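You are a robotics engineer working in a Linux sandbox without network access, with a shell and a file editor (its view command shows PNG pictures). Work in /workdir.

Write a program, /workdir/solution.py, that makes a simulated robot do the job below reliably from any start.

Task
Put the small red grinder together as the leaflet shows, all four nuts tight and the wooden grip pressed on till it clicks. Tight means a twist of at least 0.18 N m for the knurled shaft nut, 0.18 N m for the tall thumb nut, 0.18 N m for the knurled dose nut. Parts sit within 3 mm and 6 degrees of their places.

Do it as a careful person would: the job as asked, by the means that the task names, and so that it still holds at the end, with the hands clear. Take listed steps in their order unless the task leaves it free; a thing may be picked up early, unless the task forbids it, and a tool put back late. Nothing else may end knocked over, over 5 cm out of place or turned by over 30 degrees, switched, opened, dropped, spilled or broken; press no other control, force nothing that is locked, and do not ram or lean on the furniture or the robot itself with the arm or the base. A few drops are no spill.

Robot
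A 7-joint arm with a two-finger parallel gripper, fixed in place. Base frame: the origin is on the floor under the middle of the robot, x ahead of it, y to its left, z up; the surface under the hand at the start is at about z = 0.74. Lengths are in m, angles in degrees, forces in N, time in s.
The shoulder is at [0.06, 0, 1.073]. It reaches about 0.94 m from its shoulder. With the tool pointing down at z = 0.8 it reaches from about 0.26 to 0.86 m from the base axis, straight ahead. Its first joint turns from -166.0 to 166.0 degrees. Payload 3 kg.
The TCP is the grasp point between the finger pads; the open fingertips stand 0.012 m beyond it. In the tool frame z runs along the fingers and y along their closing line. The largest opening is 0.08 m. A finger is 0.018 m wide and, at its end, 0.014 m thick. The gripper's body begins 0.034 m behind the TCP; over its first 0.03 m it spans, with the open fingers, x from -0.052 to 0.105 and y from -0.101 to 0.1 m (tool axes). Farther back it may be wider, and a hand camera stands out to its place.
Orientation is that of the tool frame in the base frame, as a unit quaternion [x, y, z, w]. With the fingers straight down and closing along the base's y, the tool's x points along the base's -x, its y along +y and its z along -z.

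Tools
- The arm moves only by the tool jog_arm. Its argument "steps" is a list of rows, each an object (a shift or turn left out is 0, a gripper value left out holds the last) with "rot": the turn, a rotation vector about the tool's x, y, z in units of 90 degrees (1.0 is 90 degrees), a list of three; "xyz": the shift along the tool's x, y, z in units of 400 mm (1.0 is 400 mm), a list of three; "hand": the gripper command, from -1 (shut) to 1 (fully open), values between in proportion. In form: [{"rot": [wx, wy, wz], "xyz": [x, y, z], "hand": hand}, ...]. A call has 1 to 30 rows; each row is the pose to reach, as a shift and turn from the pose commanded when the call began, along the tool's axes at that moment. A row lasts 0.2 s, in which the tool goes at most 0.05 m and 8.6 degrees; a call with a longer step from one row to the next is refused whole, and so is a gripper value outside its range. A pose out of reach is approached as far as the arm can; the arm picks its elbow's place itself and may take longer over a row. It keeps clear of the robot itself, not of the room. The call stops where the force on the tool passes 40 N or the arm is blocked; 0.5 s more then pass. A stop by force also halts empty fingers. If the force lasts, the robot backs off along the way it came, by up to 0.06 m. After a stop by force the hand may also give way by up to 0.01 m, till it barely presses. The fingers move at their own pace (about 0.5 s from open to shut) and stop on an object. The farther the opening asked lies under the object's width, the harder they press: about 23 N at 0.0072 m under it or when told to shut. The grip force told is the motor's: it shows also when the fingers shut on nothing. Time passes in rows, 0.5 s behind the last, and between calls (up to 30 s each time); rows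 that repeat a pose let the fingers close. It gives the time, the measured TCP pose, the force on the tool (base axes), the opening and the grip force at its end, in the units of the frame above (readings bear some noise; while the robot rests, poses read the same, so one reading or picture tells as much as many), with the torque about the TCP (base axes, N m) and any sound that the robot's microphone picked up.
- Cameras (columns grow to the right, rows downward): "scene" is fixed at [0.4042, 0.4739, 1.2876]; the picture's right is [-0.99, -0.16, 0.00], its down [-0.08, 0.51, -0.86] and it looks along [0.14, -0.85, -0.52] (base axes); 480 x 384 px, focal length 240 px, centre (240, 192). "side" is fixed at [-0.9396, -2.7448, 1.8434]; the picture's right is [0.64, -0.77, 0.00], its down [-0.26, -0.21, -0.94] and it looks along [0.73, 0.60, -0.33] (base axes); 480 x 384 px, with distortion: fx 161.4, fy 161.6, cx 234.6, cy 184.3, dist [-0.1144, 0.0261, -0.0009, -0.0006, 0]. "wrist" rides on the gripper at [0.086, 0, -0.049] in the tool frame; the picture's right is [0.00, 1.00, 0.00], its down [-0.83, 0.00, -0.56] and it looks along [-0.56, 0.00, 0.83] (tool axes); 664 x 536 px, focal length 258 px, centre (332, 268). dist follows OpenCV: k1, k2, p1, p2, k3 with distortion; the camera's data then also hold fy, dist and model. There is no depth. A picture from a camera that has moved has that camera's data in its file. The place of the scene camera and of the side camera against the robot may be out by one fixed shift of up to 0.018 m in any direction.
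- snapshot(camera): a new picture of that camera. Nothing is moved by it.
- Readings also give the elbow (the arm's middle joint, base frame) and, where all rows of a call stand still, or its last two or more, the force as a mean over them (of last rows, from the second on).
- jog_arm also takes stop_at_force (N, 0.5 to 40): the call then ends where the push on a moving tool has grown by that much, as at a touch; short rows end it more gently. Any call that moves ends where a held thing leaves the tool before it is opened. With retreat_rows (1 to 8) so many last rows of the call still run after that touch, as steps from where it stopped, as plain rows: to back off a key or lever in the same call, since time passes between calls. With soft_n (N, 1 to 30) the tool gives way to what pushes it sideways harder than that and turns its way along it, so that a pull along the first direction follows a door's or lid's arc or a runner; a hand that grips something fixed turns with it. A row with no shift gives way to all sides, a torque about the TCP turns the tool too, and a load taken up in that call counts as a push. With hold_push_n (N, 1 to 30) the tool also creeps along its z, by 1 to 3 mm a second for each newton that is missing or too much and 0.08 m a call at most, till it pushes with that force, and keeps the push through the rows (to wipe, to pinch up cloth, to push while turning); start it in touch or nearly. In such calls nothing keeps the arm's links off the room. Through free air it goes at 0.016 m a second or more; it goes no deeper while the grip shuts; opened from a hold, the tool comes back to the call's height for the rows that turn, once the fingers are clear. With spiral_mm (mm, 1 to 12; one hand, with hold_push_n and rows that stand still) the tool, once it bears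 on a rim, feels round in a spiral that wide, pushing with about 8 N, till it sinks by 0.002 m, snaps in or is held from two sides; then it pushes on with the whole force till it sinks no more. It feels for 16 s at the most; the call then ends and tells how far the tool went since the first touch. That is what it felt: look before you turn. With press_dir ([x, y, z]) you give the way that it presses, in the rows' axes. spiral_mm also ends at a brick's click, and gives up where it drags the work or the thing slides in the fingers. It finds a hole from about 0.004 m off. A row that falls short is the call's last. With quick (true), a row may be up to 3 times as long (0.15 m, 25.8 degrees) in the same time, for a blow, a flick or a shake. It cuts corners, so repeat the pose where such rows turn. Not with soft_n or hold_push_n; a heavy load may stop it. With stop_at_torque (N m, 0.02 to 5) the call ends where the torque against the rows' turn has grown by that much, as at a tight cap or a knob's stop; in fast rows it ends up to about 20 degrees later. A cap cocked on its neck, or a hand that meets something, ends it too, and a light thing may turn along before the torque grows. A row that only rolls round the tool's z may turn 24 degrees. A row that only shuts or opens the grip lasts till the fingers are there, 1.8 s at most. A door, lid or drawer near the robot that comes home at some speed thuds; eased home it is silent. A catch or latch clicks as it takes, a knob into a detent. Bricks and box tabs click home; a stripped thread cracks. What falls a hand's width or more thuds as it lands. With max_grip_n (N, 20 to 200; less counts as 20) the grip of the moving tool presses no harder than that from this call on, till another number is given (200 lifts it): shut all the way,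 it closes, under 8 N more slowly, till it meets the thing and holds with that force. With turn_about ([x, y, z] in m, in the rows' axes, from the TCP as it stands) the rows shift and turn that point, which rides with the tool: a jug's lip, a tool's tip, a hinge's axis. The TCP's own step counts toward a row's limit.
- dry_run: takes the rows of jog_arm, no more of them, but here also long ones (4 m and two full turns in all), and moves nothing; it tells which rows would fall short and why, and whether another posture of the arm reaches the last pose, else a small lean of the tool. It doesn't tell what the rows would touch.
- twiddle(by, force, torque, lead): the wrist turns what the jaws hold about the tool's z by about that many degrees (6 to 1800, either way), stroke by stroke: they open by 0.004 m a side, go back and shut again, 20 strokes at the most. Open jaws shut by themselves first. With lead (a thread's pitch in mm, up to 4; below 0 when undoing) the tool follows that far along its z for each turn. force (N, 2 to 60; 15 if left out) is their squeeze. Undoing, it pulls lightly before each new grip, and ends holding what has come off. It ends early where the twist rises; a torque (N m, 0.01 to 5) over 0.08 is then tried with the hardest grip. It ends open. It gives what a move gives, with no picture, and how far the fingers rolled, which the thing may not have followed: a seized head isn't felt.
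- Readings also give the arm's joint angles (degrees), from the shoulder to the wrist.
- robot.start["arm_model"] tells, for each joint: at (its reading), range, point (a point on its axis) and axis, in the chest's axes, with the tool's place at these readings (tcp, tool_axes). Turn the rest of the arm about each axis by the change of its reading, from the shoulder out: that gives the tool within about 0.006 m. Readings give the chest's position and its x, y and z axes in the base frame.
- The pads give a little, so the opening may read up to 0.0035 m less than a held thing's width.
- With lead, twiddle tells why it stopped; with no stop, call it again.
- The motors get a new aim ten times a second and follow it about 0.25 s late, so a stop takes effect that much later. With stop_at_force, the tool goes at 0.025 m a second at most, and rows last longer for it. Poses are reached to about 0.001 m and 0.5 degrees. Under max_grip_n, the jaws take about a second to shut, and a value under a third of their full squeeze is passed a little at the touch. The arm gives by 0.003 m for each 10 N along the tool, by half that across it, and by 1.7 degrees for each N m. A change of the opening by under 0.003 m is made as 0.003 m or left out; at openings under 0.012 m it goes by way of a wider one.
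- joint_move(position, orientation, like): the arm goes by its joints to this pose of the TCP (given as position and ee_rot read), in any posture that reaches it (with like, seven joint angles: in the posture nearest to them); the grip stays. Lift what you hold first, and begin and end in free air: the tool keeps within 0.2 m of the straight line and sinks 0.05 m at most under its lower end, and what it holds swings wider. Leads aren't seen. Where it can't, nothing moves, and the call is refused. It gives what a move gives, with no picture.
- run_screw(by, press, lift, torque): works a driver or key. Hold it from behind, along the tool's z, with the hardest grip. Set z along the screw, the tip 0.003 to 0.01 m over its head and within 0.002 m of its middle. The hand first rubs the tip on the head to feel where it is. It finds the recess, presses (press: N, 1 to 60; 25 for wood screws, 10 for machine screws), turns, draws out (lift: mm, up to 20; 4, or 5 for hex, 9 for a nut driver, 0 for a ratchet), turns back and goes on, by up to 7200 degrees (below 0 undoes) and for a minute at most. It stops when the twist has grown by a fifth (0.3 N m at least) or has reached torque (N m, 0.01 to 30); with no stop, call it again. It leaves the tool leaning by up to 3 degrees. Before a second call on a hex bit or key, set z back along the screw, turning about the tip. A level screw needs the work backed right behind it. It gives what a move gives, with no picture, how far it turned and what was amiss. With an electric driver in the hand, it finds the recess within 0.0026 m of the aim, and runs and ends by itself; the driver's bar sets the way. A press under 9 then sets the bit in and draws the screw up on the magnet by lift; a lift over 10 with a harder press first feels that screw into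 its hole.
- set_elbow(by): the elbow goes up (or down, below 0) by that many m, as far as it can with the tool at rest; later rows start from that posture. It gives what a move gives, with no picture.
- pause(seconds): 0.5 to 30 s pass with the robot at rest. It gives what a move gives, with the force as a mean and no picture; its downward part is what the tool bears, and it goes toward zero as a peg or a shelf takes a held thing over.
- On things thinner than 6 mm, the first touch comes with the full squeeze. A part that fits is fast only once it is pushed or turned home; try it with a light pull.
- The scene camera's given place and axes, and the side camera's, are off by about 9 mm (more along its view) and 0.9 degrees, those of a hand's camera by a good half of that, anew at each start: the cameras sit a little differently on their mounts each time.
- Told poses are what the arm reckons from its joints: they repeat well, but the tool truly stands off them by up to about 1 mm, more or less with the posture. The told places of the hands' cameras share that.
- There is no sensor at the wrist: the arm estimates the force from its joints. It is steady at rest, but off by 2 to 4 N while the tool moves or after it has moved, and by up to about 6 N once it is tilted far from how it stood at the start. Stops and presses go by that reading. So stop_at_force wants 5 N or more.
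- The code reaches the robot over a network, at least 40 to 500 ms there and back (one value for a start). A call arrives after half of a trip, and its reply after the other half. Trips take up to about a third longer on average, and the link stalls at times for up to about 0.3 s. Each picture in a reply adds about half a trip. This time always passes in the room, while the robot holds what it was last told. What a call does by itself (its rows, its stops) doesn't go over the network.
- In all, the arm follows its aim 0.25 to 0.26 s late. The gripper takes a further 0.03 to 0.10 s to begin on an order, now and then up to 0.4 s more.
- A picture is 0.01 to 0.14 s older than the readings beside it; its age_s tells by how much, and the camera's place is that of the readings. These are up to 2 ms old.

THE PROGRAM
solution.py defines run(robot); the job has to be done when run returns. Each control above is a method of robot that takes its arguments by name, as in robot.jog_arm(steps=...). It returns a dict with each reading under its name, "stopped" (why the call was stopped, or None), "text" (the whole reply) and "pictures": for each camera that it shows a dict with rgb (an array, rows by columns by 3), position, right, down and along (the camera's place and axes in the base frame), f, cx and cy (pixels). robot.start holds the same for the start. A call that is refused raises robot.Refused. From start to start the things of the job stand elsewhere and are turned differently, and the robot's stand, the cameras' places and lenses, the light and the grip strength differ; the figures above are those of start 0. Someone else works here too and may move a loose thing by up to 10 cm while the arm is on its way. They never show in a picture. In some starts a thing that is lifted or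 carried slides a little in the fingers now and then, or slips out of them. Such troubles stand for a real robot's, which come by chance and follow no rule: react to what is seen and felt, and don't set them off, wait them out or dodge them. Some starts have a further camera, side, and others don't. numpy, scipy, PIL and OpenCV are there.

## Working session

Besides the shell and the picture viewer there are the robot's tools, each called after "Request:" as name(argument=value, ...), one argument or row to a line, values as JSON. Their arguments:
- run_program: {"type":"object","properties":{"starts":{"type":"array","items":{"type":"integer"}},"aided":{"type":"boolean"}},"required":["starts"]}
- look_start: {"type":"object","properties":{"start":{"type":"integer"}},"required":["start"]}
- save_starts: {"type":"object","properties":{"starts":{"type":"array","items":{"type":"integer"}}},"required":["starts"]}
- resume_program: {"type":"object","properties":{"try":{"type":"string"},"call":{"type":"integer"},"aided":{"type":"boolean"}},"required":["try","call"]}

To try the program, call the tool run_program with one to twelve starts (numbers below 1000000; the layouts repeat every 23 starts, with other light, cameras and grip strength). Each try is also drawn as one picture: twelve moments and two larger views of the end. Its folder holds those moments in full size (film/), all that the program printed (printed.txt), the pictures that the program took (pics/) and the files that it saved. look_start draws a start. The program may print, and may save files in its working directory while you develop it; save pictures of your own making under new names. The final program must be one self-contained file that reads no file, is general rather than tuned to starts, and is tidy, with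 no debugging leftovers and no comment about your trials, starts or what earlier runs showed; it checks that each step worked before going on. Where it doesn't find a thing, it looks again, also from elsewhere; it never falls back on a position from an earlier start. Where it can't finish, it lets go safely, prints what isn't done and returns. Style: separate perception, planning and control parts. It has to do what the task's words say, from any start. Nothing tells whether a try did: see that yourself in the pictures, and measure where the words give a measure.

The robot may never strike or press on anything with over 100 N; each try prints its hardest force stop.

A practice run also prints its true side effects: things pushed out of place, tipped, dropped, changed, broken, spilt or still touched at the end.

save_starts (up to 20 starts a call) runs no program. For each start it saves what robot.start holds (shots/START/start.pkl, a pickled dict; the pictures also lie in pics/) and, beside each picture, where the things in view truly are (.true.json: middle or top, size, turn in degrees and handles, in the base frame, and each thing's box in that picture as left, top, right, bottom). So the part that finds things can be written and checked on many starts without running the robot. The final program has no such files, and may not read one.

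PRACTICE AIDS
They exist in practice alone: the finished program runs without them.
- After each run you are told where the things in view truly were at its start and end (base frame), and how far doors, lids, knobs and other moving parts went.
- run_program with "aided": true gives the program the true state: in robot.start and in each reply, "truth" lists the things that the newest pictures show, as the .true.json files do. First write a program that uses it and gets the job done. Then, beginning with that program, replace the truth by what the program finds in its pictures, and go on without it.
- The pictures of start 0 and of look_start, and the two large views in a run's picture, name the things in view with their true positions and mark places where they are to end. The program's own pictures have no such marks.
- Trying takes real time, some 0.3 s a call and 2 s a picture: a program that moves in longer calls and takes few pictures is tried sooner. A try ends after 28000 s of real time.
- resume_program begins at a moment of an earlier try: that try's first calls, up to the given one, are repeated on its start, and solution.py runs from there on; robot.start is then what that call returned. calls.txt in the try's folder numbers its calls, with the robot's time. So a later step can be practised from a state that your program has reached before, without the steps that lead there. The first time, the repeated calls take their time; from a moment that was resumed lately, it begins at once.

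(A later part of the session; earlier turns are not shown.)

Request:
run_program(
  starts=[0],
  aided=true,
)

```text
start 0: the program ran to its end; ended at 12 s after 13 calls; force stops 0; side effects: none; picture: runs/003_start0/film.png
truly, at the start (base frame, m): burr carrier middle [0.608, -0.125, 0.747], turned 149.0 degrees; burr ring middle [0.589, 0.141, 0.744], turned 45.0 degrees; coil spring middle [0.673, 0.119, 0.747], turned -70.0 degrees; burr housing middle [0.786, 0.099, 0.765], turned -153.0 degrees; amber hopper middle [0.663, -0.304, 0.789], turned -133.0 degrees; finger guard middle [0.83, -0.152, 0.778], turned -142.0 degrees; large hopper lid middle [0.498, -0.509, 0.755], turned 138.0 degrees; doser star middle [0.447, -0.035, 0.75], turned 35.0 degrees; dose plate middle [0.332, -0.395, 0.747], turned -131.0 degrees; doser sweeper middle [0.143, -0.379, 0.746], turned -155.0 degrees; doser glass middle [0.322, -0.661, 0.779], turned 105.0 degrees; small doser lid middle [0.058, -0.482, 0.755], turned -107.0 degrees; grounds tray middle [0.258, -0.302, 0.748], turned -132.0 degrees; knurled shaft nut middle [0.788, -0.249, 0.747], turned 52.0 degrees; tall thumb nut middle [0.562, -0.184, 0.752], turned 13.0 degrees; tall thumb nut middle [0.63, 0.191, 0.751], turned -114.0 degrees
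truly, at the end (base frame, m): burr carrier middle [0.608, -0.125, 0.747], turned 149.0 degrees; burr ring middle [0.589, 0.141, 0.744], turned 45.0 degrees; coil spring middle [0.673, 0.119, 0.747], turned -70.0 degrees; burr housing middle [0.786, 0.099, 0.765], turned -153.0 degrees; amber hopper middle [0.663, -0.304, 0.789], turned -133.0 degrees; finger guard middle [0.83, -0.152, 0.778], turned -142.0 degrees; large hopper lid middle [0.498, -0.509, 0.755], turned 138.0 degrees; doser star middle [0.447, -0.035, 0.75], turned 35.0 degrees; dose plate middle [0.332, -0.395, 0.747], turned -131.0 degrees; doser sweeper middle [0.143, -0.379, 0.746], turned -155.0 degrees; doser glass middle [0.322, -0.661, 0.779], turned 105.0 degrees; small doser lid middle [0.058, -0.482, 0.755], turned -107.0 degrees; grounds tray middle [0.258, -0.302, 0.748], turned -132.0 degrees; knurled shaft nut middle [0.788, -0.249, 0.747], turned 52.0 degrees; tall thumb nut middle [0.562, -0.184, 0.752], turned 13.0 degrees; tall thumb nut middle [0.63, 0.191, 0.751], turned -114.0 degrees
 -0.9, 59.1, 4.0, 49.4, -8.2]
elbow: [0.244, -0.2301, 1.214]
chest position: [0.0001, 0.0001, 1.073]
chest axes: [[1.0, 0.0001, 0.0], [-0.0001, 1.0, 0.0], [0.0, 0.0, 1.0]]
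taken
[ 0.49785166 -0.74598339  1.00871842] [[-0.64815821  0.71418912  0.26424391]
 [ 0.66134109  0.69995279 -0.26961836]
 [-0.37751676  0.         -0.92600275]]
time: 5.9
position: [0.4978, -0.7458, 1.0092]
ee_rot: [0.378, 0.906, -0.072, 0.177]
force: [1.2, 0.3, 0.8]
ft_torque: [0.26, 0.18, -0.08]
opening: 0.0799
grasp_force: 0.1
joint angles: [-60.7, 60.3, 0.2, 40.1, 6.7, 58.5, -17.7]
elbow: [0.2142, -0.275, 1.1581]
chest position: [0.0001, 0.0001, 1.073]
chest axes: [[1.0, -0.0002, 0.0], [0.0002, 1.0, 0.0], [0.0, 0.0, 1.0]]
taken
[ 0.40755166 -0.83448339  1.00871842] [[-0.64815821  0.71418912  0.26424391]
 [ 0.66134109  0.69995279 -0.26961836]
 [-0.37751676  0.         -0.92600275]]
refused it found no way there; nothing moved
[ 0.36800166 -0.79178339  0.92121842] [[-0.64815821  0.71418912  0.26424391]
 [ 0.66134109  0.69995279 -0.26961836]
 [-0.37751676  0.         -0.92600275]]
time: 8.2
position: [0.3694, -0.7918, 0.921]
ee_rot: [0.381, 0.904, -0.075, 0.178]
force: [0.3, 0.3, 1.0]
ft_torque: [0.15, 0.19, -0.3]
opening: 0.0799
grasp_force: 0.2
joint angles: [-71.0, 58.4, 1.9, 56.2, 10.5, 45.5, -30.7]
elbow: [0.164, -0.294, 1.1678]
chest position: [0.0001, 0.0001, 1.073]
chest axes: [[1.0, 0.0, 0.0], [0.0, 1.0, 0.0], [0.0, 0.0, 1.0]]
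taken
[ 0.45830166 -0.70328339  0.92121842] [[-0.64815821  0.71418912  0.26424391]
 [ 0.66134109  0.69995279 -0.26961836]
 [-0.37751676  0.         -0.92600275]]
time: 10.6
position: [0.4584, -0.7034, 0.922]
ee_rot: [0.381, 0.904, -0.075, 0.178]
force: [1.2, -0.5, -1.3]
ft_torque: [0.34, 0.29, 0.09]
opening: 0.0799
grasp_force: 0.0
joint angles: [-61.5, 46.8, 0.6, 77.3, 9.5, 34.7, -22.3]
elbow: [0.1981, -0.2509, 1.2289]
chest position: [0.0001, 0.0001, 1.073]
chest axes: [[1.0, 0.0, 0.0], [0.0, 1.0, 0.0], [0.0, 0.0, 1.0]]
taken
[ 0.54860166 -0.61478339  0.92121842] [[-0.64815821  0.71418912  0.26424391]
 [ 0.66134109  0.69995279 -0.26961836]
 [-0.37751676  0.         -0.92600275]]
time: 11.9
position: [0.5483, -0.615, 0.9214]
ee_rot: [0.381, 0.904, -0.076, 0.179]
force: [0.2, 0.8, -0.5]
ft_torque: [0.19, 0.12, -0.14]
opening: 0.0799
grasp_force: 0.1
joint angles: [-49.9, 42.1, -2.1, 86.1, 6.8, 29.7, -10.8]
elbow: [0.2329, -0.2108, 1.2521]
chest position: [0.0001, 0.0001, 1.073]
chest axes: [[1.0, 0.0002, 0.0], [-0.0002, 1.0, 0.0], [0.0, 0.0, 1.0]]
taken
```

```bash
cd /workdir; ls -R runs/003_start0 | head -60; head -30 runs/003_start0/printed.txt | cut -c1-3000; cat runs/003_start0/calls.txt; python3 -c "
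from PIL import Image
import glob
for i,f in enumerate(sorted(glob.glob('runs/003_start0/pics/*wrist.png'))):
    Image.open(f).rotate(180).resize((1328,1072),Image.LANCZOS).save(f'v/l{i}.png')
"
```

```text
runs/003_start0:
calls.txt
film
film.png
pics
printed.txt
solution.py

runs/003_start0/film:
00_0s.png
01_0s.png
02_6s.png
03_6s.png
04_6s.png
05_6s.png
06_12s.png
07_12s.png
08_12s.png
09_12s.png
10_12s.png
11_12s.png

runs/003_start0/pics:
000_scene.json
000_scene.png
000_side.json
000_side.png
000_wrist.json
000_wrist.png
002_wrist.json
002_wrist.png
004_wrist.json
004_wrist.png
007_wrist.json
007_wrist.png
010_wrist.json
010_wrist.png
012_wrist.json
012_wrist.png
015_wrist.json
015_wrist.png
['Refused', 'start']
{'stopped': None, 'text': 'time: 0.0\nposition: [0.3709, -0.3277, 1.1646]\nee_rot: [0.0, 1.0, 0.001, 0.0]\nforce: [0.0, 0.0, 0.0]\nft_torque: [0.0, 0.0, 0.0]\nopening: 0.0799\ngrasp_force: 0.1\njoint angles: [1.1, -26.7, -40.1, 125.0, -17.2, 76.7, -31.7]\nelbow: [-0.0251, -0.0551, 1.3839]\nchest position: [0.0001, 0.0001, 1.073]\nchest axes: [[1.0, 0.0002, 0.0], [-0.0002, 1.0, 0.0], [0.0, 0.0, 1.0]]', 'time': 0.0, 'position': [0.3709, -0.3277, 1.1646], 'ee_rot': [0.0, 1.0, 0.001, 0.0], 'force': [0.0, 0.0, 0.0], 'ft_torque': [0.0, 0.0, 0.0], 'opening': 0.0799, 'grasp_force': 0.1, 'joint angles': [1.1, -26.7, -40.1, 125.0, -17.2, 76.7, -31.7], 'elbow': [-0.0251, -0.0551, 1.3839], 'chest position': [0.0001, 0.0001, 1.073], 'chest axes': [[1.0, 0.0002, 0.0], [-0.0002, 1.0, 0.0], [0.0, 0.0, 1.0]], 'truth': [{'name': 'burr carrier', 'centre': [0.608, -0.125, 0.747], 'size': [0.052, 0.054, 0.015], 'yaw': 149.0, 'tilt': 0, 'foot_top_z': [0.74, 0.755]}, {'name': 'burr ring', 'centre': [0.589, 0.141, 0.744], 'size': [0.05, 0.05, 0.009], 'yaw': 45.0, 'tilt': 0, 'foot_top_z':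 [0.74, 0.749]}, {'name': 'coil spring', 'centre': [0.673, 0.119, 0.747], 'size': [0.014, 0.014, 0.022], 'yaw': -70.0, 'tilt': 90, 'foot_top_z': [0.737, 0.756]}, {'name': 'burr housing', 'centre': [0.786, 0.099, 0.765], 'size': [0.128, 0.072, 0.05], 'yaw': -153.0, 'tilt': 0, 'foot_top_z': [0.74, 0.79]}, {'name': 'amber hopper', 'centre': [0.663, -0.304, 0.789], 'size': [0.11, 0.11, 0.098], 'yaw': -133.0, 'tilt': 0, 'foot_top_z': [0.74, 0.838]}, {'name': 'finger guard', 'centre': [0.83, -0.152, 0.778], 'size': [0.06, 0.06, 0.075], 'yaw': -142.0, 'tilt': 0, 'foot_top_z': [0.74, 0.815]}, {'name': 'large hopper lid', 'centre': [0.498, -0.509, 0.755], 'size': [0.112, 0.112, 0.03], 'yaw': 138.0, 'tilt': 0, 'foot_top_z': [0.74, 0.77]}, {'name': 'doser star', 'centre': [0.447, -0.035, 0.75], 'size': [0.074, 0.066, 0.02], 'yaw': 35.0, 'tilt': 0, 'foot_top_z': [0.74, 0.76]}, {'name': 'dose plate', 'centre': [0.332, -0.395, 0.747], 'size': [0.058, 0.058, 0.014], 'yaw': -131.0, 'tilt': 0, 'foot_top_z': [0.74, 0.754]}, {'name': 'doser sweeper', 'centre': [0.143, -0.379, 0.746], 'size': [0.068, 0.022, 0.012], 'yaw': -155.0, 'tilt': 0, 'foot_top_z': [0.74, 0.752]}, {'name': 'doser glass', 'centre': [0.322, -0.661, 0.779], 'size': [0.086, 0.082, 0.078], 'yaw': 105.0, 'tilt': 0, 'foot_top_z': [0.74, 0.818]}, {'name': 'small doser lid', 'centre': [0.058, -0.482, 0.755], 'size': [0.088, 0.088, 0.03], 'yaw': -107.0, 'tilt': 0, 'foot_top_z': [0.74, 0.77]}, {'name': 'grounds tray', 'centre': [0.258, -0.302, 0.748], 'size': [0.1, 0.116, 0.016], 'yaw': -132.0, 'tilt': 0, 'foot_top_z': [0.74, 0.756]}, {'name': 'knurled shaft nut', 'centre': [0.788, -0.249, 0.747], 'size': [0.03, 0.03, 0.014], 'yaw': 52.0, 'tilt': 0, 'foot_top_z': [0.74, 0.754]}, {'name': 'tall thumb nut', 'centre': [0.562, -0.184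, 0.752], 'size': [0.026, 0.026, 0.038], 'yaw': 13.0, 'tilt': 90, 'foot_top_z': [0.735, 0.769]}, {'name': 'tall thumb 
[-0.58286996  0.59472494  0.55368299]
[ 0.41113597 -0.65616365  1.01962354] [[-0.64815821  0.71418912  0.26424391]
 [ 0.66134109  0.69995279 -0.26961836]
 [-0.37751676  0.         -0.92600275]]
time: 2.3
position: [0.4108, -0.6565, 1.0197]
ee_rot: [0.38, 0.905, -0.073, 0.176]
force: [0.9, 0.0, 0.0]
ft_torque: [0.26, 0.22, -0.14]
opening: 0.0799
grasp_force: 0.1
joint angles: [-51.9, 28.1, -12.6, 94.1, 19.5, 38.5, -29.5]
elbow: [0.1821, -0.1839, 1.314]
chest position: [0.0001, -0.0, 1.073]
chest axes: [[1.0, -0.0001, 0.0], [0.0001, 1.0, 0.0], [0.0, 0.0, 1.0]]
taken
[ 0.58815166 -0.65748339  1.00871842] [[-0.64815821  0.71418912  0.26424391]
 [ 0.66134109  0.69995279 -0.26961836]
 [-0.37751676  0.         -0.92600275]]
time: 4.3
position: [0.5878, -0.6576, 1.0084]
ee_rot: [0.379, 0.906, -0.072, 0.176]
force: [-1.6, 1.7, 0.4]
ft_torque: [-0.03, -0.09, -0.13]
opening: 0.0799
grasp_force: 0.1
joint angles: [-51.1, 49.8, -0.9, 59.1, 4.0, 49.4, -8.2]
elbow: [0.244, -0.2301, 1.214]
1 2.3 s joint_move
2 2.5 s snapshot
3 4.3 s joint_move
4 4.5 s snapshot
5 5.9 s joint_move
6 6.0 s snapshot
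7 8.2 s joint_move
8 8.3 s snapshot
9 10.6 s joint_move
10 10.7 s snapshot
11 11.9 s joint_move
12 12.0 s snapshot
```

View /workdir/runs/003_start0/film.png

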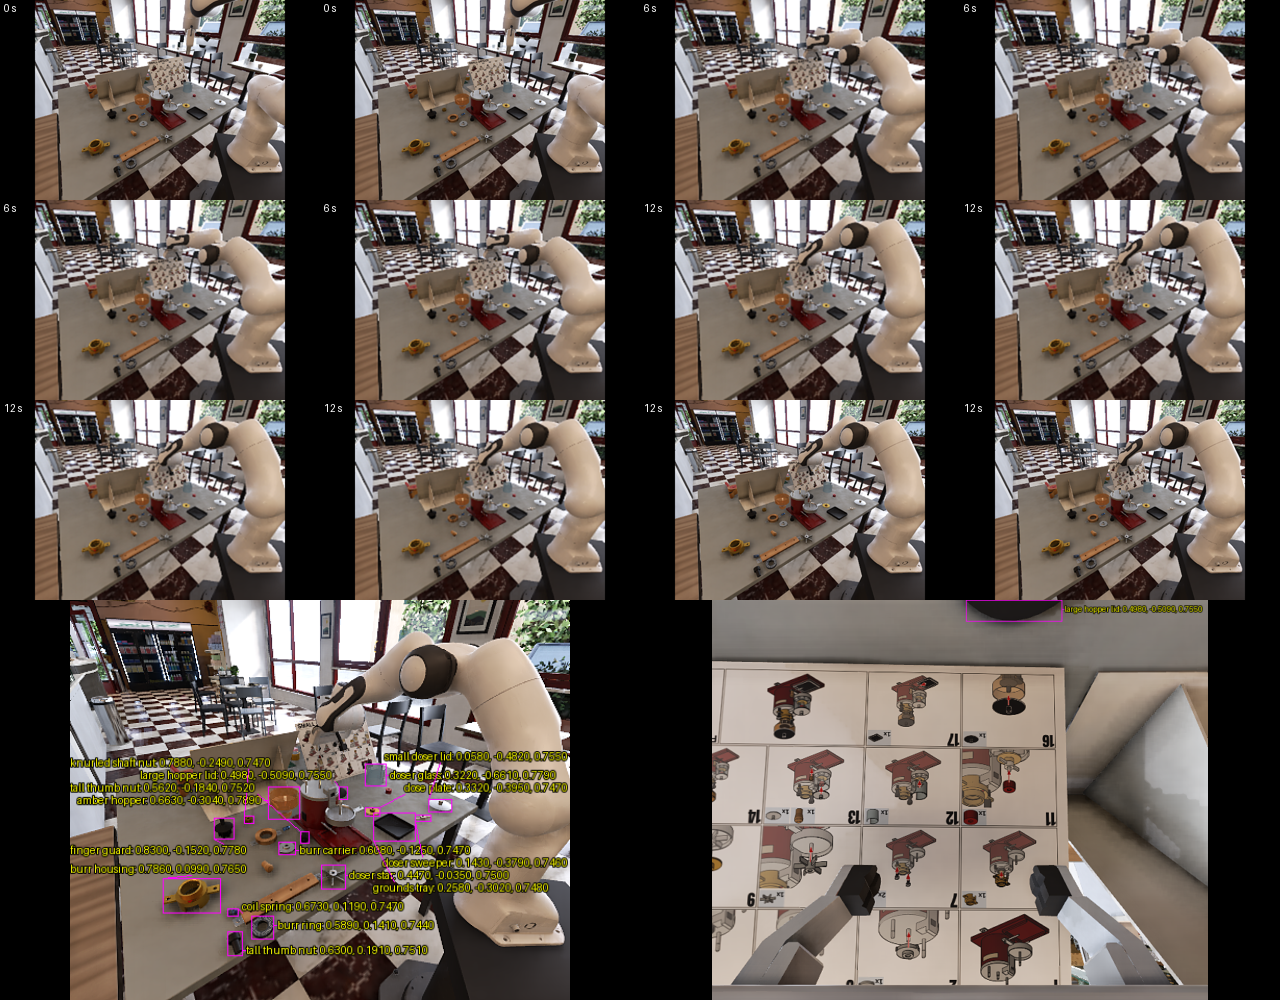

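View /workdir/v/l2.png

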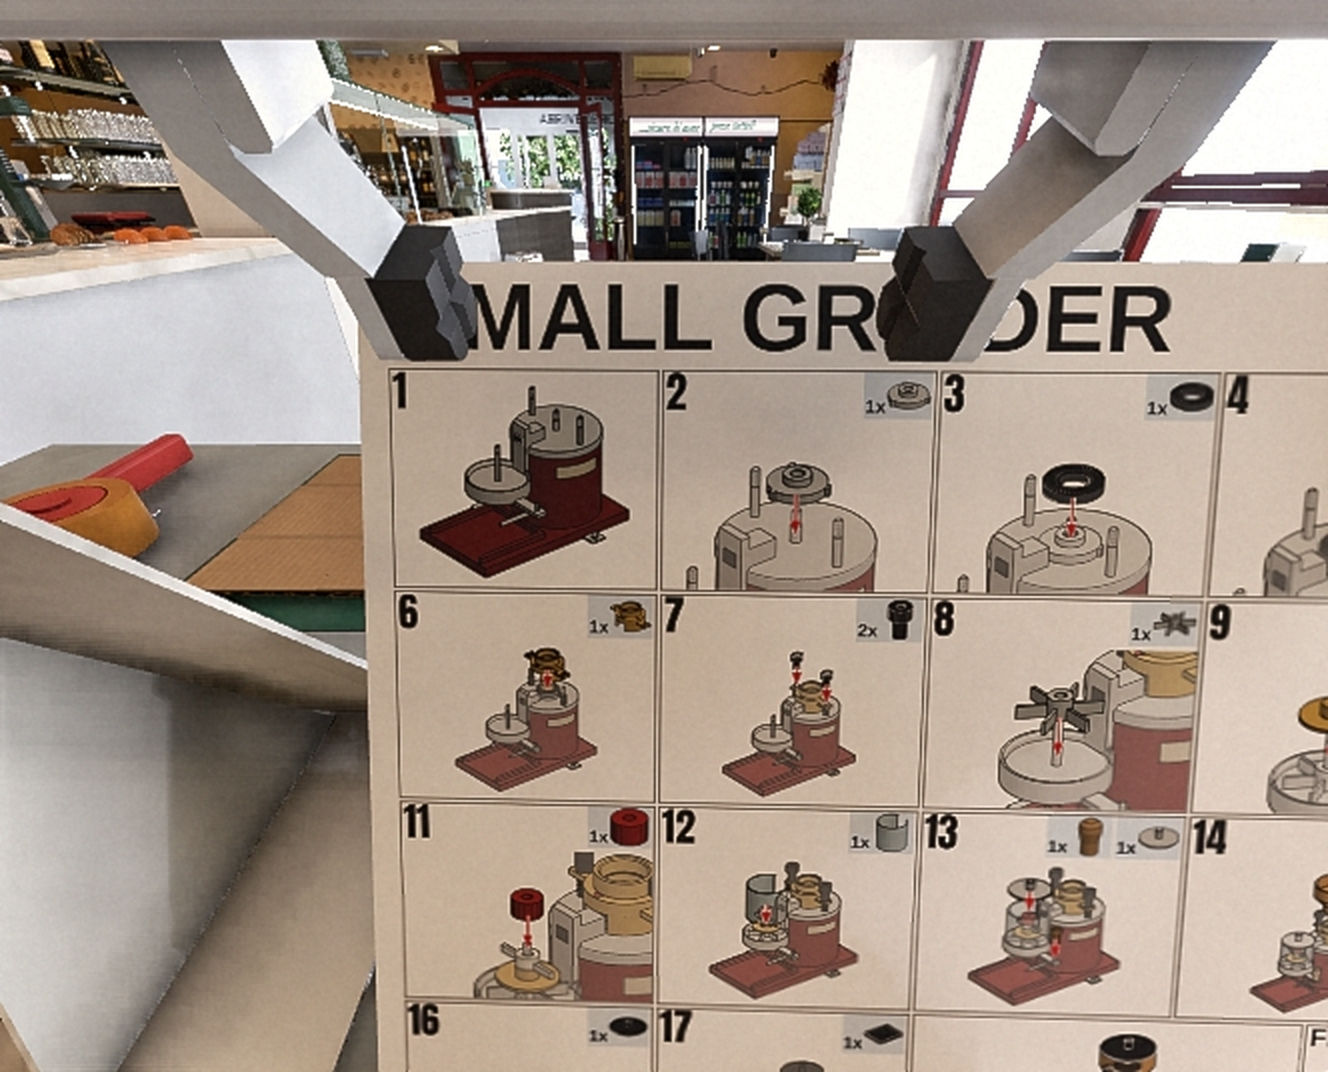

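View /workdir/v/l3.png

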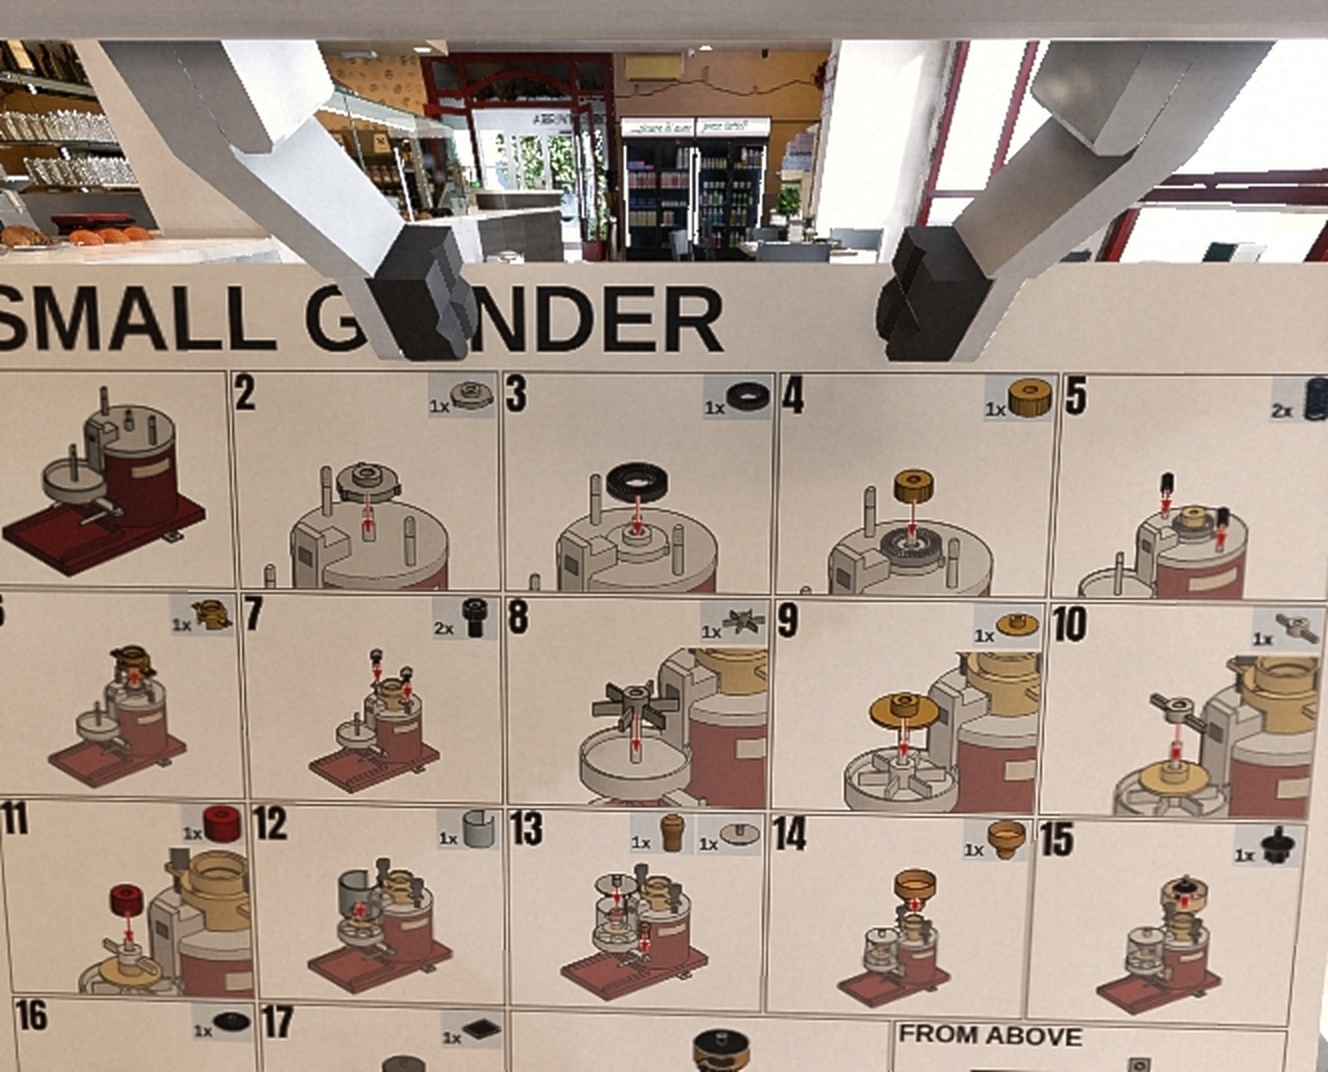

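View /workdir/v/l4.png

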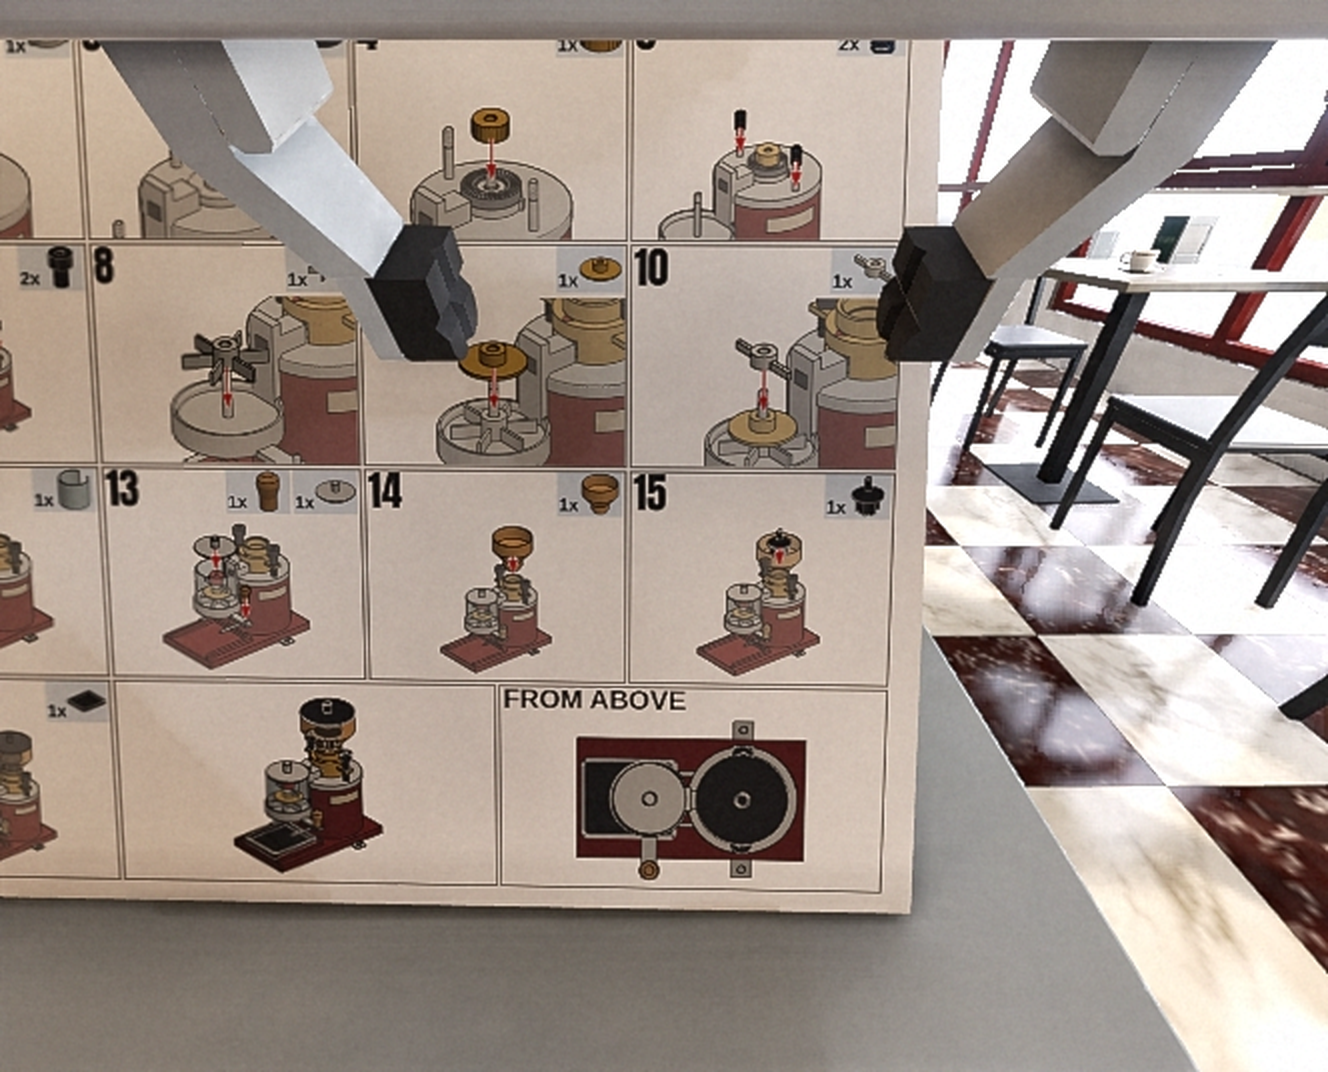

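```bash
cd /workdir; python3 -c "
from PIL import Image
for k,g in enumerate([(1,2,3,4),(5,6,7,8),(9,10,11,0)]):
    W=Image.new('RGB',(1328,1072))
    for i,s in enumerate(g): W.paste(Image.open(f'shots/{s}/pics/000_wrist.png'),((i%2)*664,(i//2)*536))
    W.save(f'v/m{k}.png')
W=Image.new('RGB',(1920,1152))
for s in range(12): W.paste(Image.open(f'shots/{s}/pics/000_scene.png'),((s%4)*480,(s//4)*384))
W.save('v/sc.png')
import json,glob,numpy as np
for s in range(12):
    seen={}
    for f in glob.glob(f'shots/{s}/pics/*.true.json'):
        for t in json.load(open(f))['things']: seen[(t['name'],tuple(t['centre']))]=t
    print(s,[(t['name'],t['tilt'],t['foot_top_z']) for t in seen.values() if t['tilt'] or t['foot_top_z'][0]!=0.74], 'rmax',max((round(np.hypot(t['centre'][0]-.06,t['centre'][1]),2),t['name']) for t in seen.values()),'rmin',min((round(np.hypot(t['centre'][0]-.06,t['centre'][1]),2),t['name']) for t in seen.values()))
"
```

```text
0 [('coil spring', 90, [0.737, 0.756]), ('tall thumb nut', 90, [0.735, 0.769]), ('tall thumb nut', 79, [0.731, 0.771])] rmax (np.float64(0.78), 'finger guard') rmin (np.float64(0.36), 'grounds tray')
1 [('coil spring', 0, [0.75, 0.772]), ('tall thumb nut', 90, [0.74, 0.766])] rmax (np.float64(0.83), 'finger guard') rmin (np.float64(0.45), 'coil spring')
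2 [('tall thumb nut', 90, [0.74, 0.766])] rmax (np.float64(0.78), 'burr housing') rmin (np.float64(0.32), 'grounds tray')
3 [('tall thumb nut', 79, [0.731, 0.771]), ('tall thumb nut', 90, [0.74, 0.766])] rmax (np.float64(0.89), 'coil spring') rmin (np.float64(0.42), 'grounds tray')
4 [('tall thumb nut', 90, [0.74, 0.766]), ('tall thumb nut', 90, [0.74, 0.766])] rmax (np.float64(0.78), 'knurled shaft nut') rmin (np.float64(0.4), 'grounds tray')
5 [('amber hopper', 3, [0.737, 0.843]), ('tall thumb nut', 90, [0.74, 0.766]), ('tall thumb nut', 90, [0.74, 0.766])] rmax (np.float64(0.81), 'finger guard') rmin (np.float64(0.37), 'burr carrier')
6 [('tall thumb nut', 100, [0.735, 0.775])] rmax (np.float64(0.85), 'burr housing') rmin (np.float64(0.43), 'burr carrier')
7 [('amber hopper', 0, [0.743, 0.841]), ('tall thumb nut', 90, [0.74, 0.766])] rmax (np.float64(0.82), 'burr ring') rmin (np.float64(0.37), 'grounds tray')
8 [('amber hopper', 4, [0.736, 0.845]), ('tall thumb nut', 79, [0.731, 0.771]), ('tall thumb nut', 90, [0.74, 0.766])] rmax (np.float64(0.81), 'burr carrier') rmin (np.float64(0.38), 'tall thumb nut')
9 [('tall thumb nut', 90, [0.74, 0.766]), ('tall thumb nut', 90, [0.74, 0.766])] rmax (np.float64(0.89), 'finger guard') rmin (np.float64(0.25), 'tall thumb nut')
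10 [('tall thumb nut', 90, [0.74, 0.766]), ('tall thumb nut', 90, [0.74, 0.766])] rmax (np.float64(0.86), 'burr housing') rmin (np.float64(0.4), 'doser star')
11 [('tall thumb nut', 90, [0.74, 0.766])] rmax (np.float64(0.83), 'finger guard') rmin (np.float64(0.32), 'doser star')
```

View /workdir/v/sc.png

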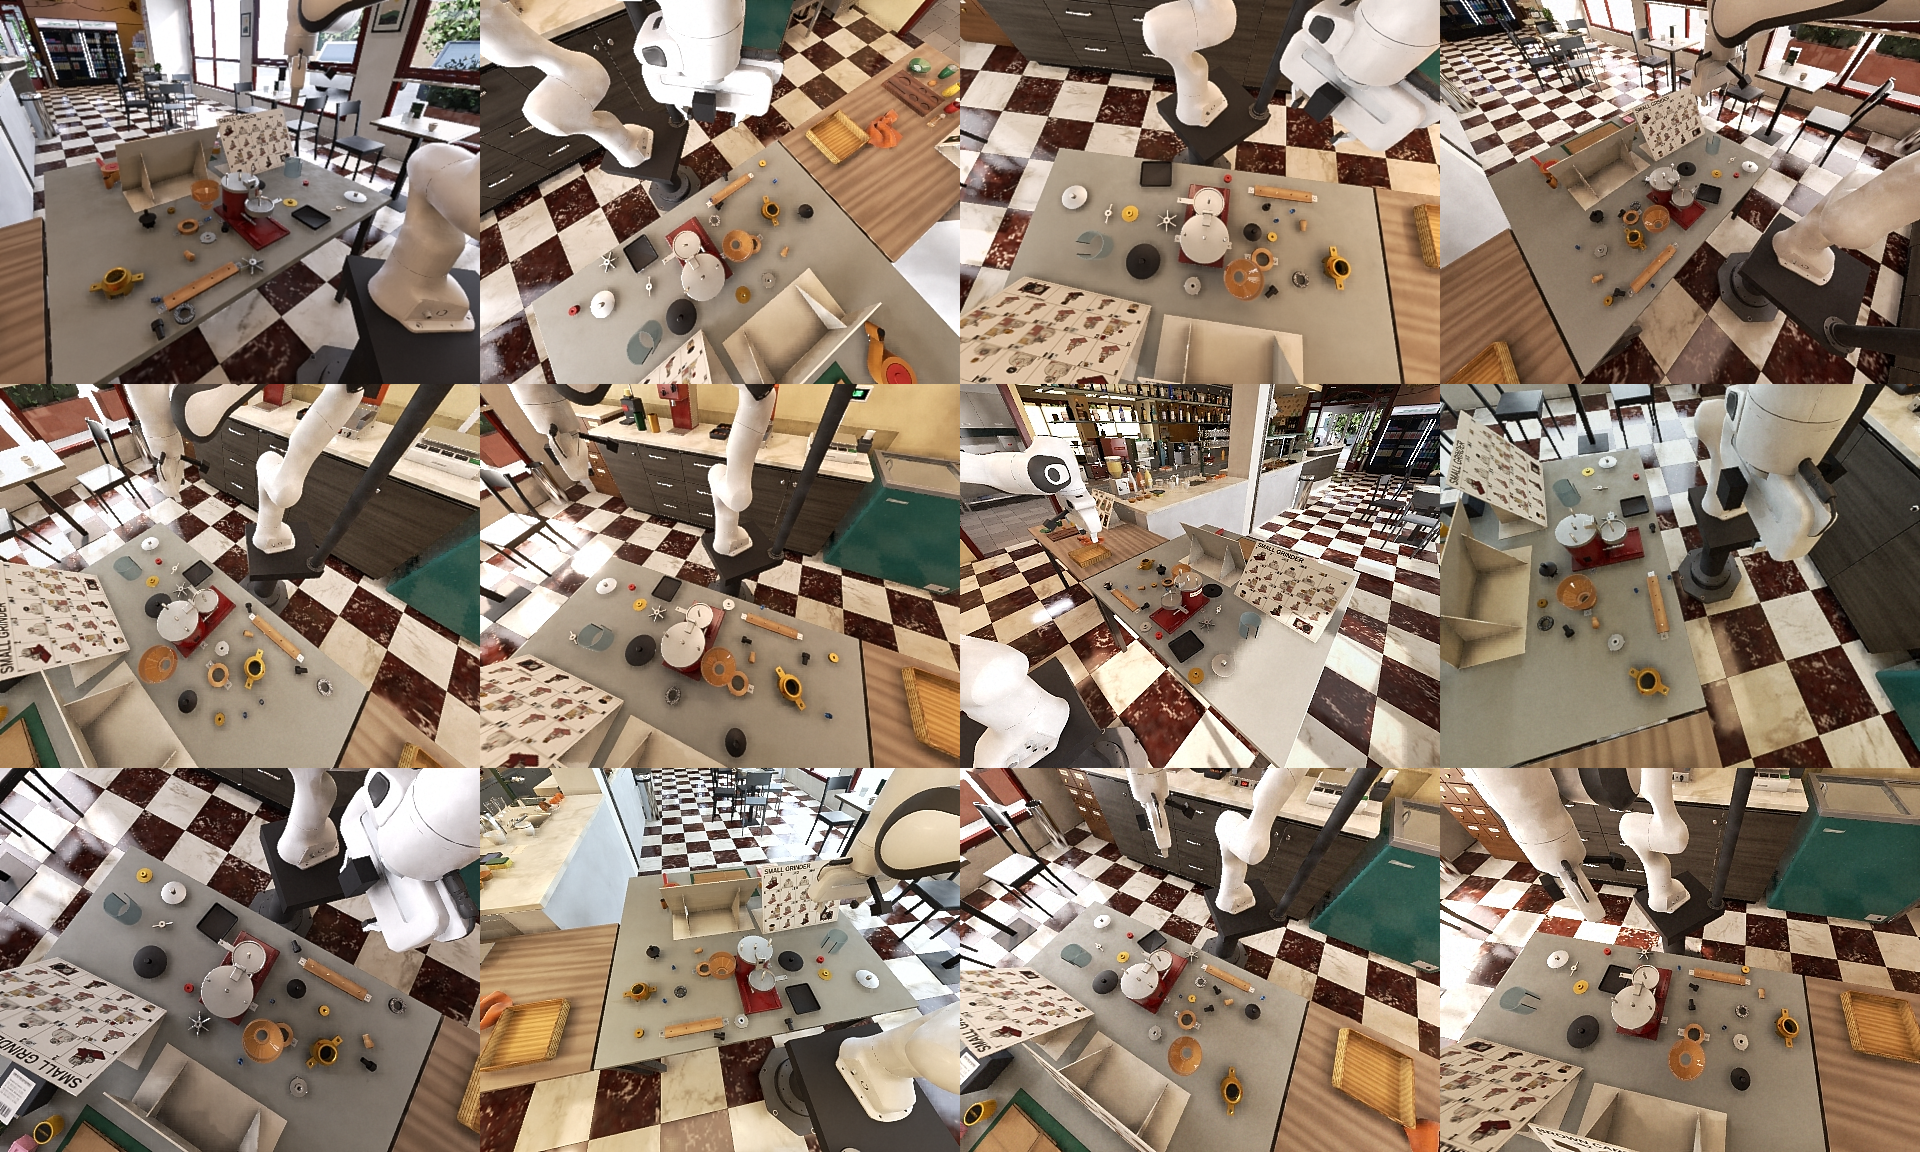

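View /workdir/v/m1.png

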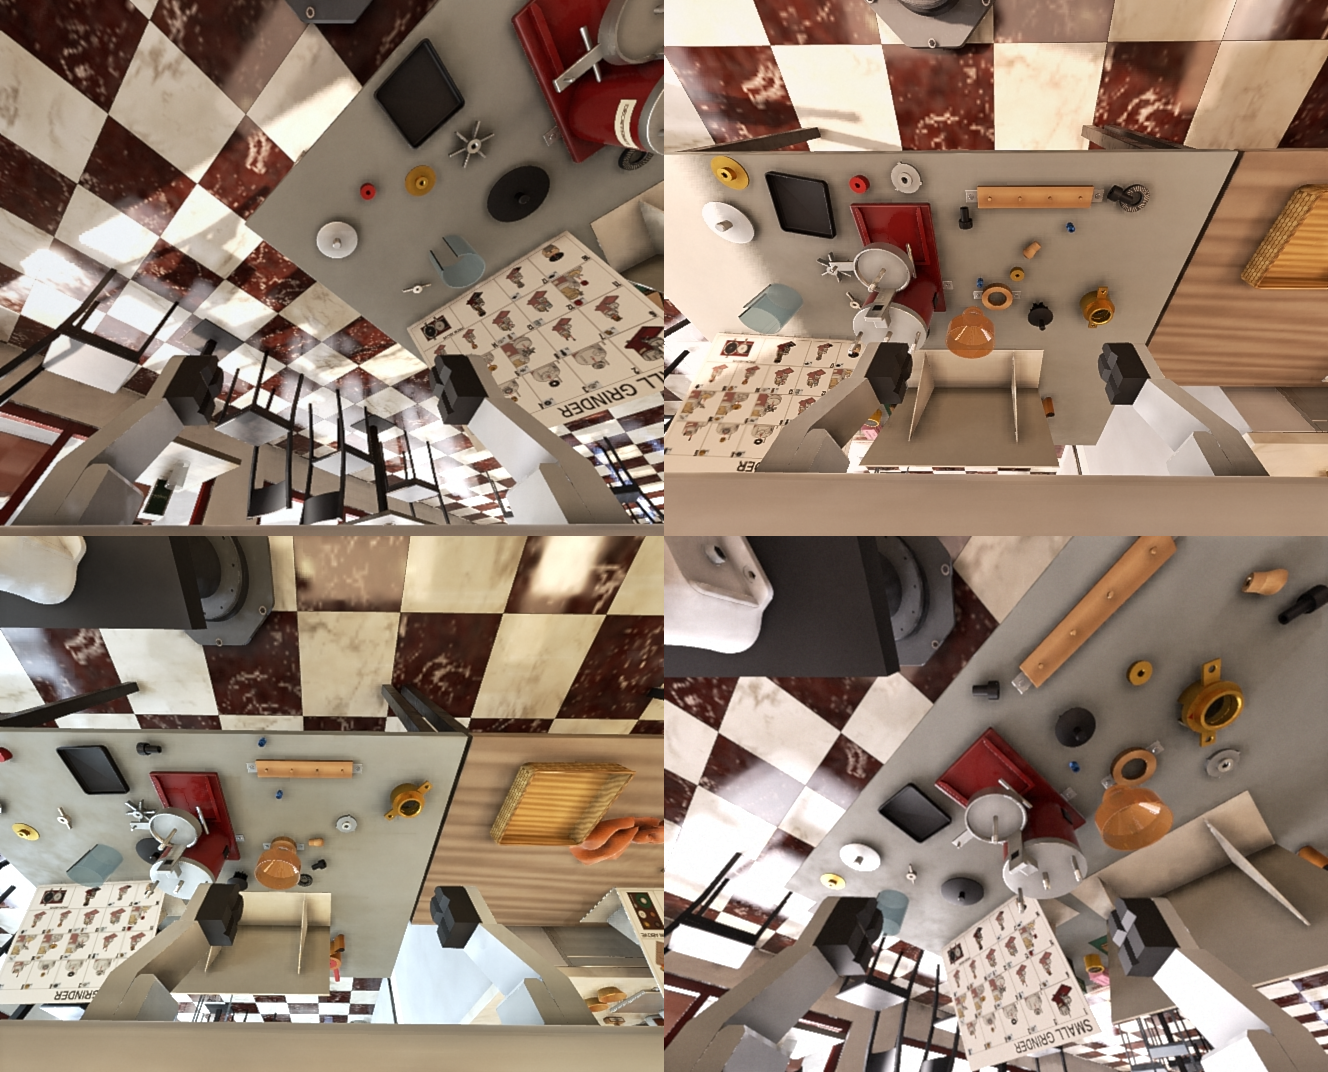

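```bash
cd /workdir; which gcc g++ cc clang; pip list 2>/dev/null | head -30; python3 -c "
import pickle,numpy as np
from scipy.spatial.transform import Rotation as Rot
np.set_printoptions(precision=4,suppress=True,linewidth=150)
for s in range(12):
    st=pickle.load(open(f'shots/{s}/start.pkl','rb'))
    w=st['pictures']['wrist']; R=Rot.from_quat(st['ee_rot']).as_matrix()
    C=R.T@np.c_[w['right'],w['down'],w['along']]
    print(s,R.T@(w['position']-st['position']),C[:,2],C[:,0],w['f'],w['cx'],w['cy'],[k for k in w if k in('dist','fy')],w['rgb'].shape, st['chest position'], st['opening'],[ (k in st['pictures']['scene']) for k in ['dist']], st['pictures']['scene']['f'])
"
```

```text
0 [ 0.0869  0.0005 -0.0483] [-0.5619 -0.0013  0.8272] [-0.0002  1.      0.0014] 257.6 332.0 268.0 [] (536, 664, 3) [0.0001, 0.0001, 1.073] 0.0799 [False] 240.4
1 [ 0.0868 -0.0001 -0.0478] [-0.5625 -0.001   0.8269] [-0.0005  1.      0.0008] 257.6 332.0 268.0 [] (536, 664, 3) [-0.0001, -0.0001, 1.073] 0.08 [False] 160.9
2 [ 0.0869  0.0003 -0.0483] [-0.5625 -0.0015  0.8269] [0.0001 1.     0.0019] 257.6 332.0 268.0 [] (536, 664, 3) [0.0001, 0.0001, 1.0729] 0.0799 [False] 203.2
3 [ 0.087   0.0007 -0.0482] [-0.5636 -0.0002  0.8261] [-0.0012  1.     -0.0005] 257.6 332.0 268.0 [] (536, 664, 3) [0.0001, 0.0001, 1.0731] 0.0799 [False] 168.4
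4 [ 0.087   0.0005 -0.0479] [-0.5641 -0.0021  0.8258] [-0.0007  1.      0.0021] 257.6 332.0 268.0 [] (536, 664, 3) [0.0002, -0.0001, 1.073] 0.08 [False] 170.6
5 [ 0.0869  0.0004 -0.0484] [-0.5624 -0.0004  0.8268] [-0.0018  1.     -0.0008] 257.6 332.0 268.0 [] (536, 664, 3) [-0.0, -0.0, 1.073] 0.0799 [False] 168.4
6 [ 0.0867  0.0003 -0.0482] [-0.562  -0.0006  0.8271] [0.0005 1.     0.0011] 257.6 332.0 268.0 [] (536, 664, 3) [0.0001, 0.0001, 1.073] 0.0801 [False] 194.7
7 [ 0.087   0.0001 -0.0484] [-0.5618 -0.0003  0.8273] [0.0005 1.     0.0007] 257.6 332.0 268.0 [] (536, 664, 3) [0.0001, -0.0, 1.0729] 0.0799 [False] 209.3
8 [ 0.0868  0.     -0.0482] [-0.5624  0.0015  0.8268] [ 0.0015  1.     -0.0008] 257.6 332.0 268.0 [] (536, 664, 3) [-0.0, 0.0001, 1.073] 0.08 [False] 205.8
9 [ 0.0869  0.0003 -0.0482] [-0.561  -0.0001  0.8279] [-0.0006  1.     -0.0004] 257.6 332.0 268.0 [] (536, 664, 3) [-0.0, 0.0, 1.0731] 0.0799 [False] 183.9
10 [ 0.0871  0.0006 -0.0484] [-0.5633 -0.0001  0.8263] [-0.0012  1.     -0.0007] 257.6 332.0 268.0 [] (536, 664, 3) [0.0, -0.0, 1.0729] 0.0802 [False] 160.9
11 [ 0.087   0.0003 -0.0483] [-0.5621  0.0016  0.8271] [ 0.0017  1.     -0.0008] 257.6 332.0 268.0 [] (536, 664, 3) [0.0, -0.0001, 1.0729] 0.08 [False] 185.4which: no gcc in (/usr/local/sbin:/usr/local/bin:/usr/sbin:/usr/bin:/sbin:/bin)
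which: no g++ in (/usr/local/sbin:/usr/local/bin:/usr/sbin:/usr/bin:/sbin:/bin)
which: no cc in (/usr/local/sbin:/usr/local/bin:/usr/sbin:/usr/bin:/sbin:/bin)
which: no clang in (/usr/local/sbin:/usr/local/bin:/usr/sbin:/usr/bin:/sbin:/bin)
```

```bash
mkdir -p /workdir/dev /workdir/src; cd /workdir
cat > dev/base.py <<'EOF'
import numpy as np, pickle, time
from scipy.spatial.transform import Rotation as Rot
CAM_P=np.array([0.0869,0.0003,-0.0483])
_a=np.arcsin(0.5625)
CAM_R=np.array([[0,1,0],[-np.cos(_a),0,-np.sin(_a)],[-np.sin(_a),0,np.cos(_a)]]).T
def look(cam,target,az):
    """camera at cam looking at target; picture's down points toward azimuth az"""
    cam=np.array(cam,float)
    z=np.array(target,float)-cam; z/=np.linalg.norm(z)
    y=np.array([np.cos(az),np.sin(az),0.]); x=np.cross(y,z); x/=np.linalg.norm(x); y=np.cross(z,x)
    R=np.c_[x,y,z]@CAM_R.T
    return cam-R@CAM_P,R
def down(az,tilt=0):
    """tool down, -x toward az; tilt>0 leans fingers toward az"""
    R=Rot.from_euler('z',az).as_matrix()@Rot.from_euler('y',-tilt).as_matrix()@np.diag([-1.,1,-1])
    return R
class Dev:
    def __init__(s,robot):
        s.r=robot; s.last=robot.start; s.shots=[]
    def jm(s,p,R,like=None):
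        kw={} if like is None else {'like':list(map(float,like))}
        s.last=s.r.joint_move(position=[float(v) for v in p],orientation=Rot.from_matrix(R).as_quat().tolist(),**kw)
        return s.last
    def snap(s,tag=''):
        r=s.r.snapshot(camera='wrist'); p=dict(r['pictures']['wrist']); p['tag']=tag
        p['read']={k:v for k,v in s.last.items() if k not in('pictures','arm_model')}; p['truth']=r.get('truth')
        s.shots.append(p); return p
    def save(s): pickle.dump(s.shots,open('shots.pkl','wb'))
EOF
cat > dev/e1.py <<'EOF'
def run(robot):
    d=Dev(robot)
    t=time.time()
    r=robot.jog_arm(steps=[{'xyz':[0,0,0.02]}]); print(time.time()-t,r.keys(),list(r.get('pictures',{})),r['text'])
    t=time.time(); r=robot.snapshot(camera='wrist'); print(time.time()-t,r.keys())
    def view(tg,dist,lean,az,tag,roll=None):
        tg=np.array(tg); a=np.radians(az); l=np.radians(lean)
        cam=tg+dist*np.array([-np.cos(a)*np.sin(l),-np.sin(a)*np.sin(l),np.cos(l)])
        p,R=look(cam,tg,a)
        cur=np.array(d.last['position'])
        try:
            if np.linalg.norm(cur[:2]-p[:2])>0.05 and (cur[2]<0.99 or p[2]<0.99):
                Rc=Rot.from_quat(d.last['ee_rot']).as_matrix()
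                if cur[2]<0.99: d.jm([cur[0],cur[1],1.0],Rc)
                if p[2]<0.99: d.jm([p[0],p[1],1.0],R)
            d.jm(p,R); robot.pause(seconds=0.5); d.snap(tag)
        except robot.Refused as e: print(tag,'refused',e)
    B=[0.529,-0.29,0.88]; D=[0.45,-0.209,0.85]
    for az in (-45,-135,45): view([0.48,-0.24,0.8],0.38,15,az,'body%d'%az)
    for az in (-45,-135,45): view(B,0.17,35,az,'top%d'%az)
    view(B,0.17,0,-45,'toptop')
    for az in (-45,45): view(D,0.19,40,az,'doser%d'%az)
    view(D,0.19,0,-45,'dosertop')
    for n,tg,az in [('carrier',[.608,-.125,.747],-90),('ring',[.589,.141,.744],0),('spring',[.673,.119,.747],0),('housing',[.786,.099,.77],0),
        ('housing2',[.786,.099,.77],70),('hopper',[.663,-.304,.83],-135),('guard',[.83,-.152,.79],-10),('llid',[.498,-.509,.76],-45),('star',[.447,-.035,.75],0),
        ('plate',[.332,-.395,.747],-90),('sweeper',[.143,-.379,.746],-70),('glass',[.322,-.661,.80],-60),('slid',[.058,-.482,.755],-90),('tray',[.258,-.302,.748],-70),
        ('thumb',[.63,.191,.751],20),('grip',[.66,-.02,.75],0),('rack',[.56,.04,.75],0)]:
        view(tg,0.15 if n!='hopper' else 0.2,30,az,n)
    d.save()
EOF
cat dev/base.py dev/e1.py > solution.py
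```

```text
(no output)
```

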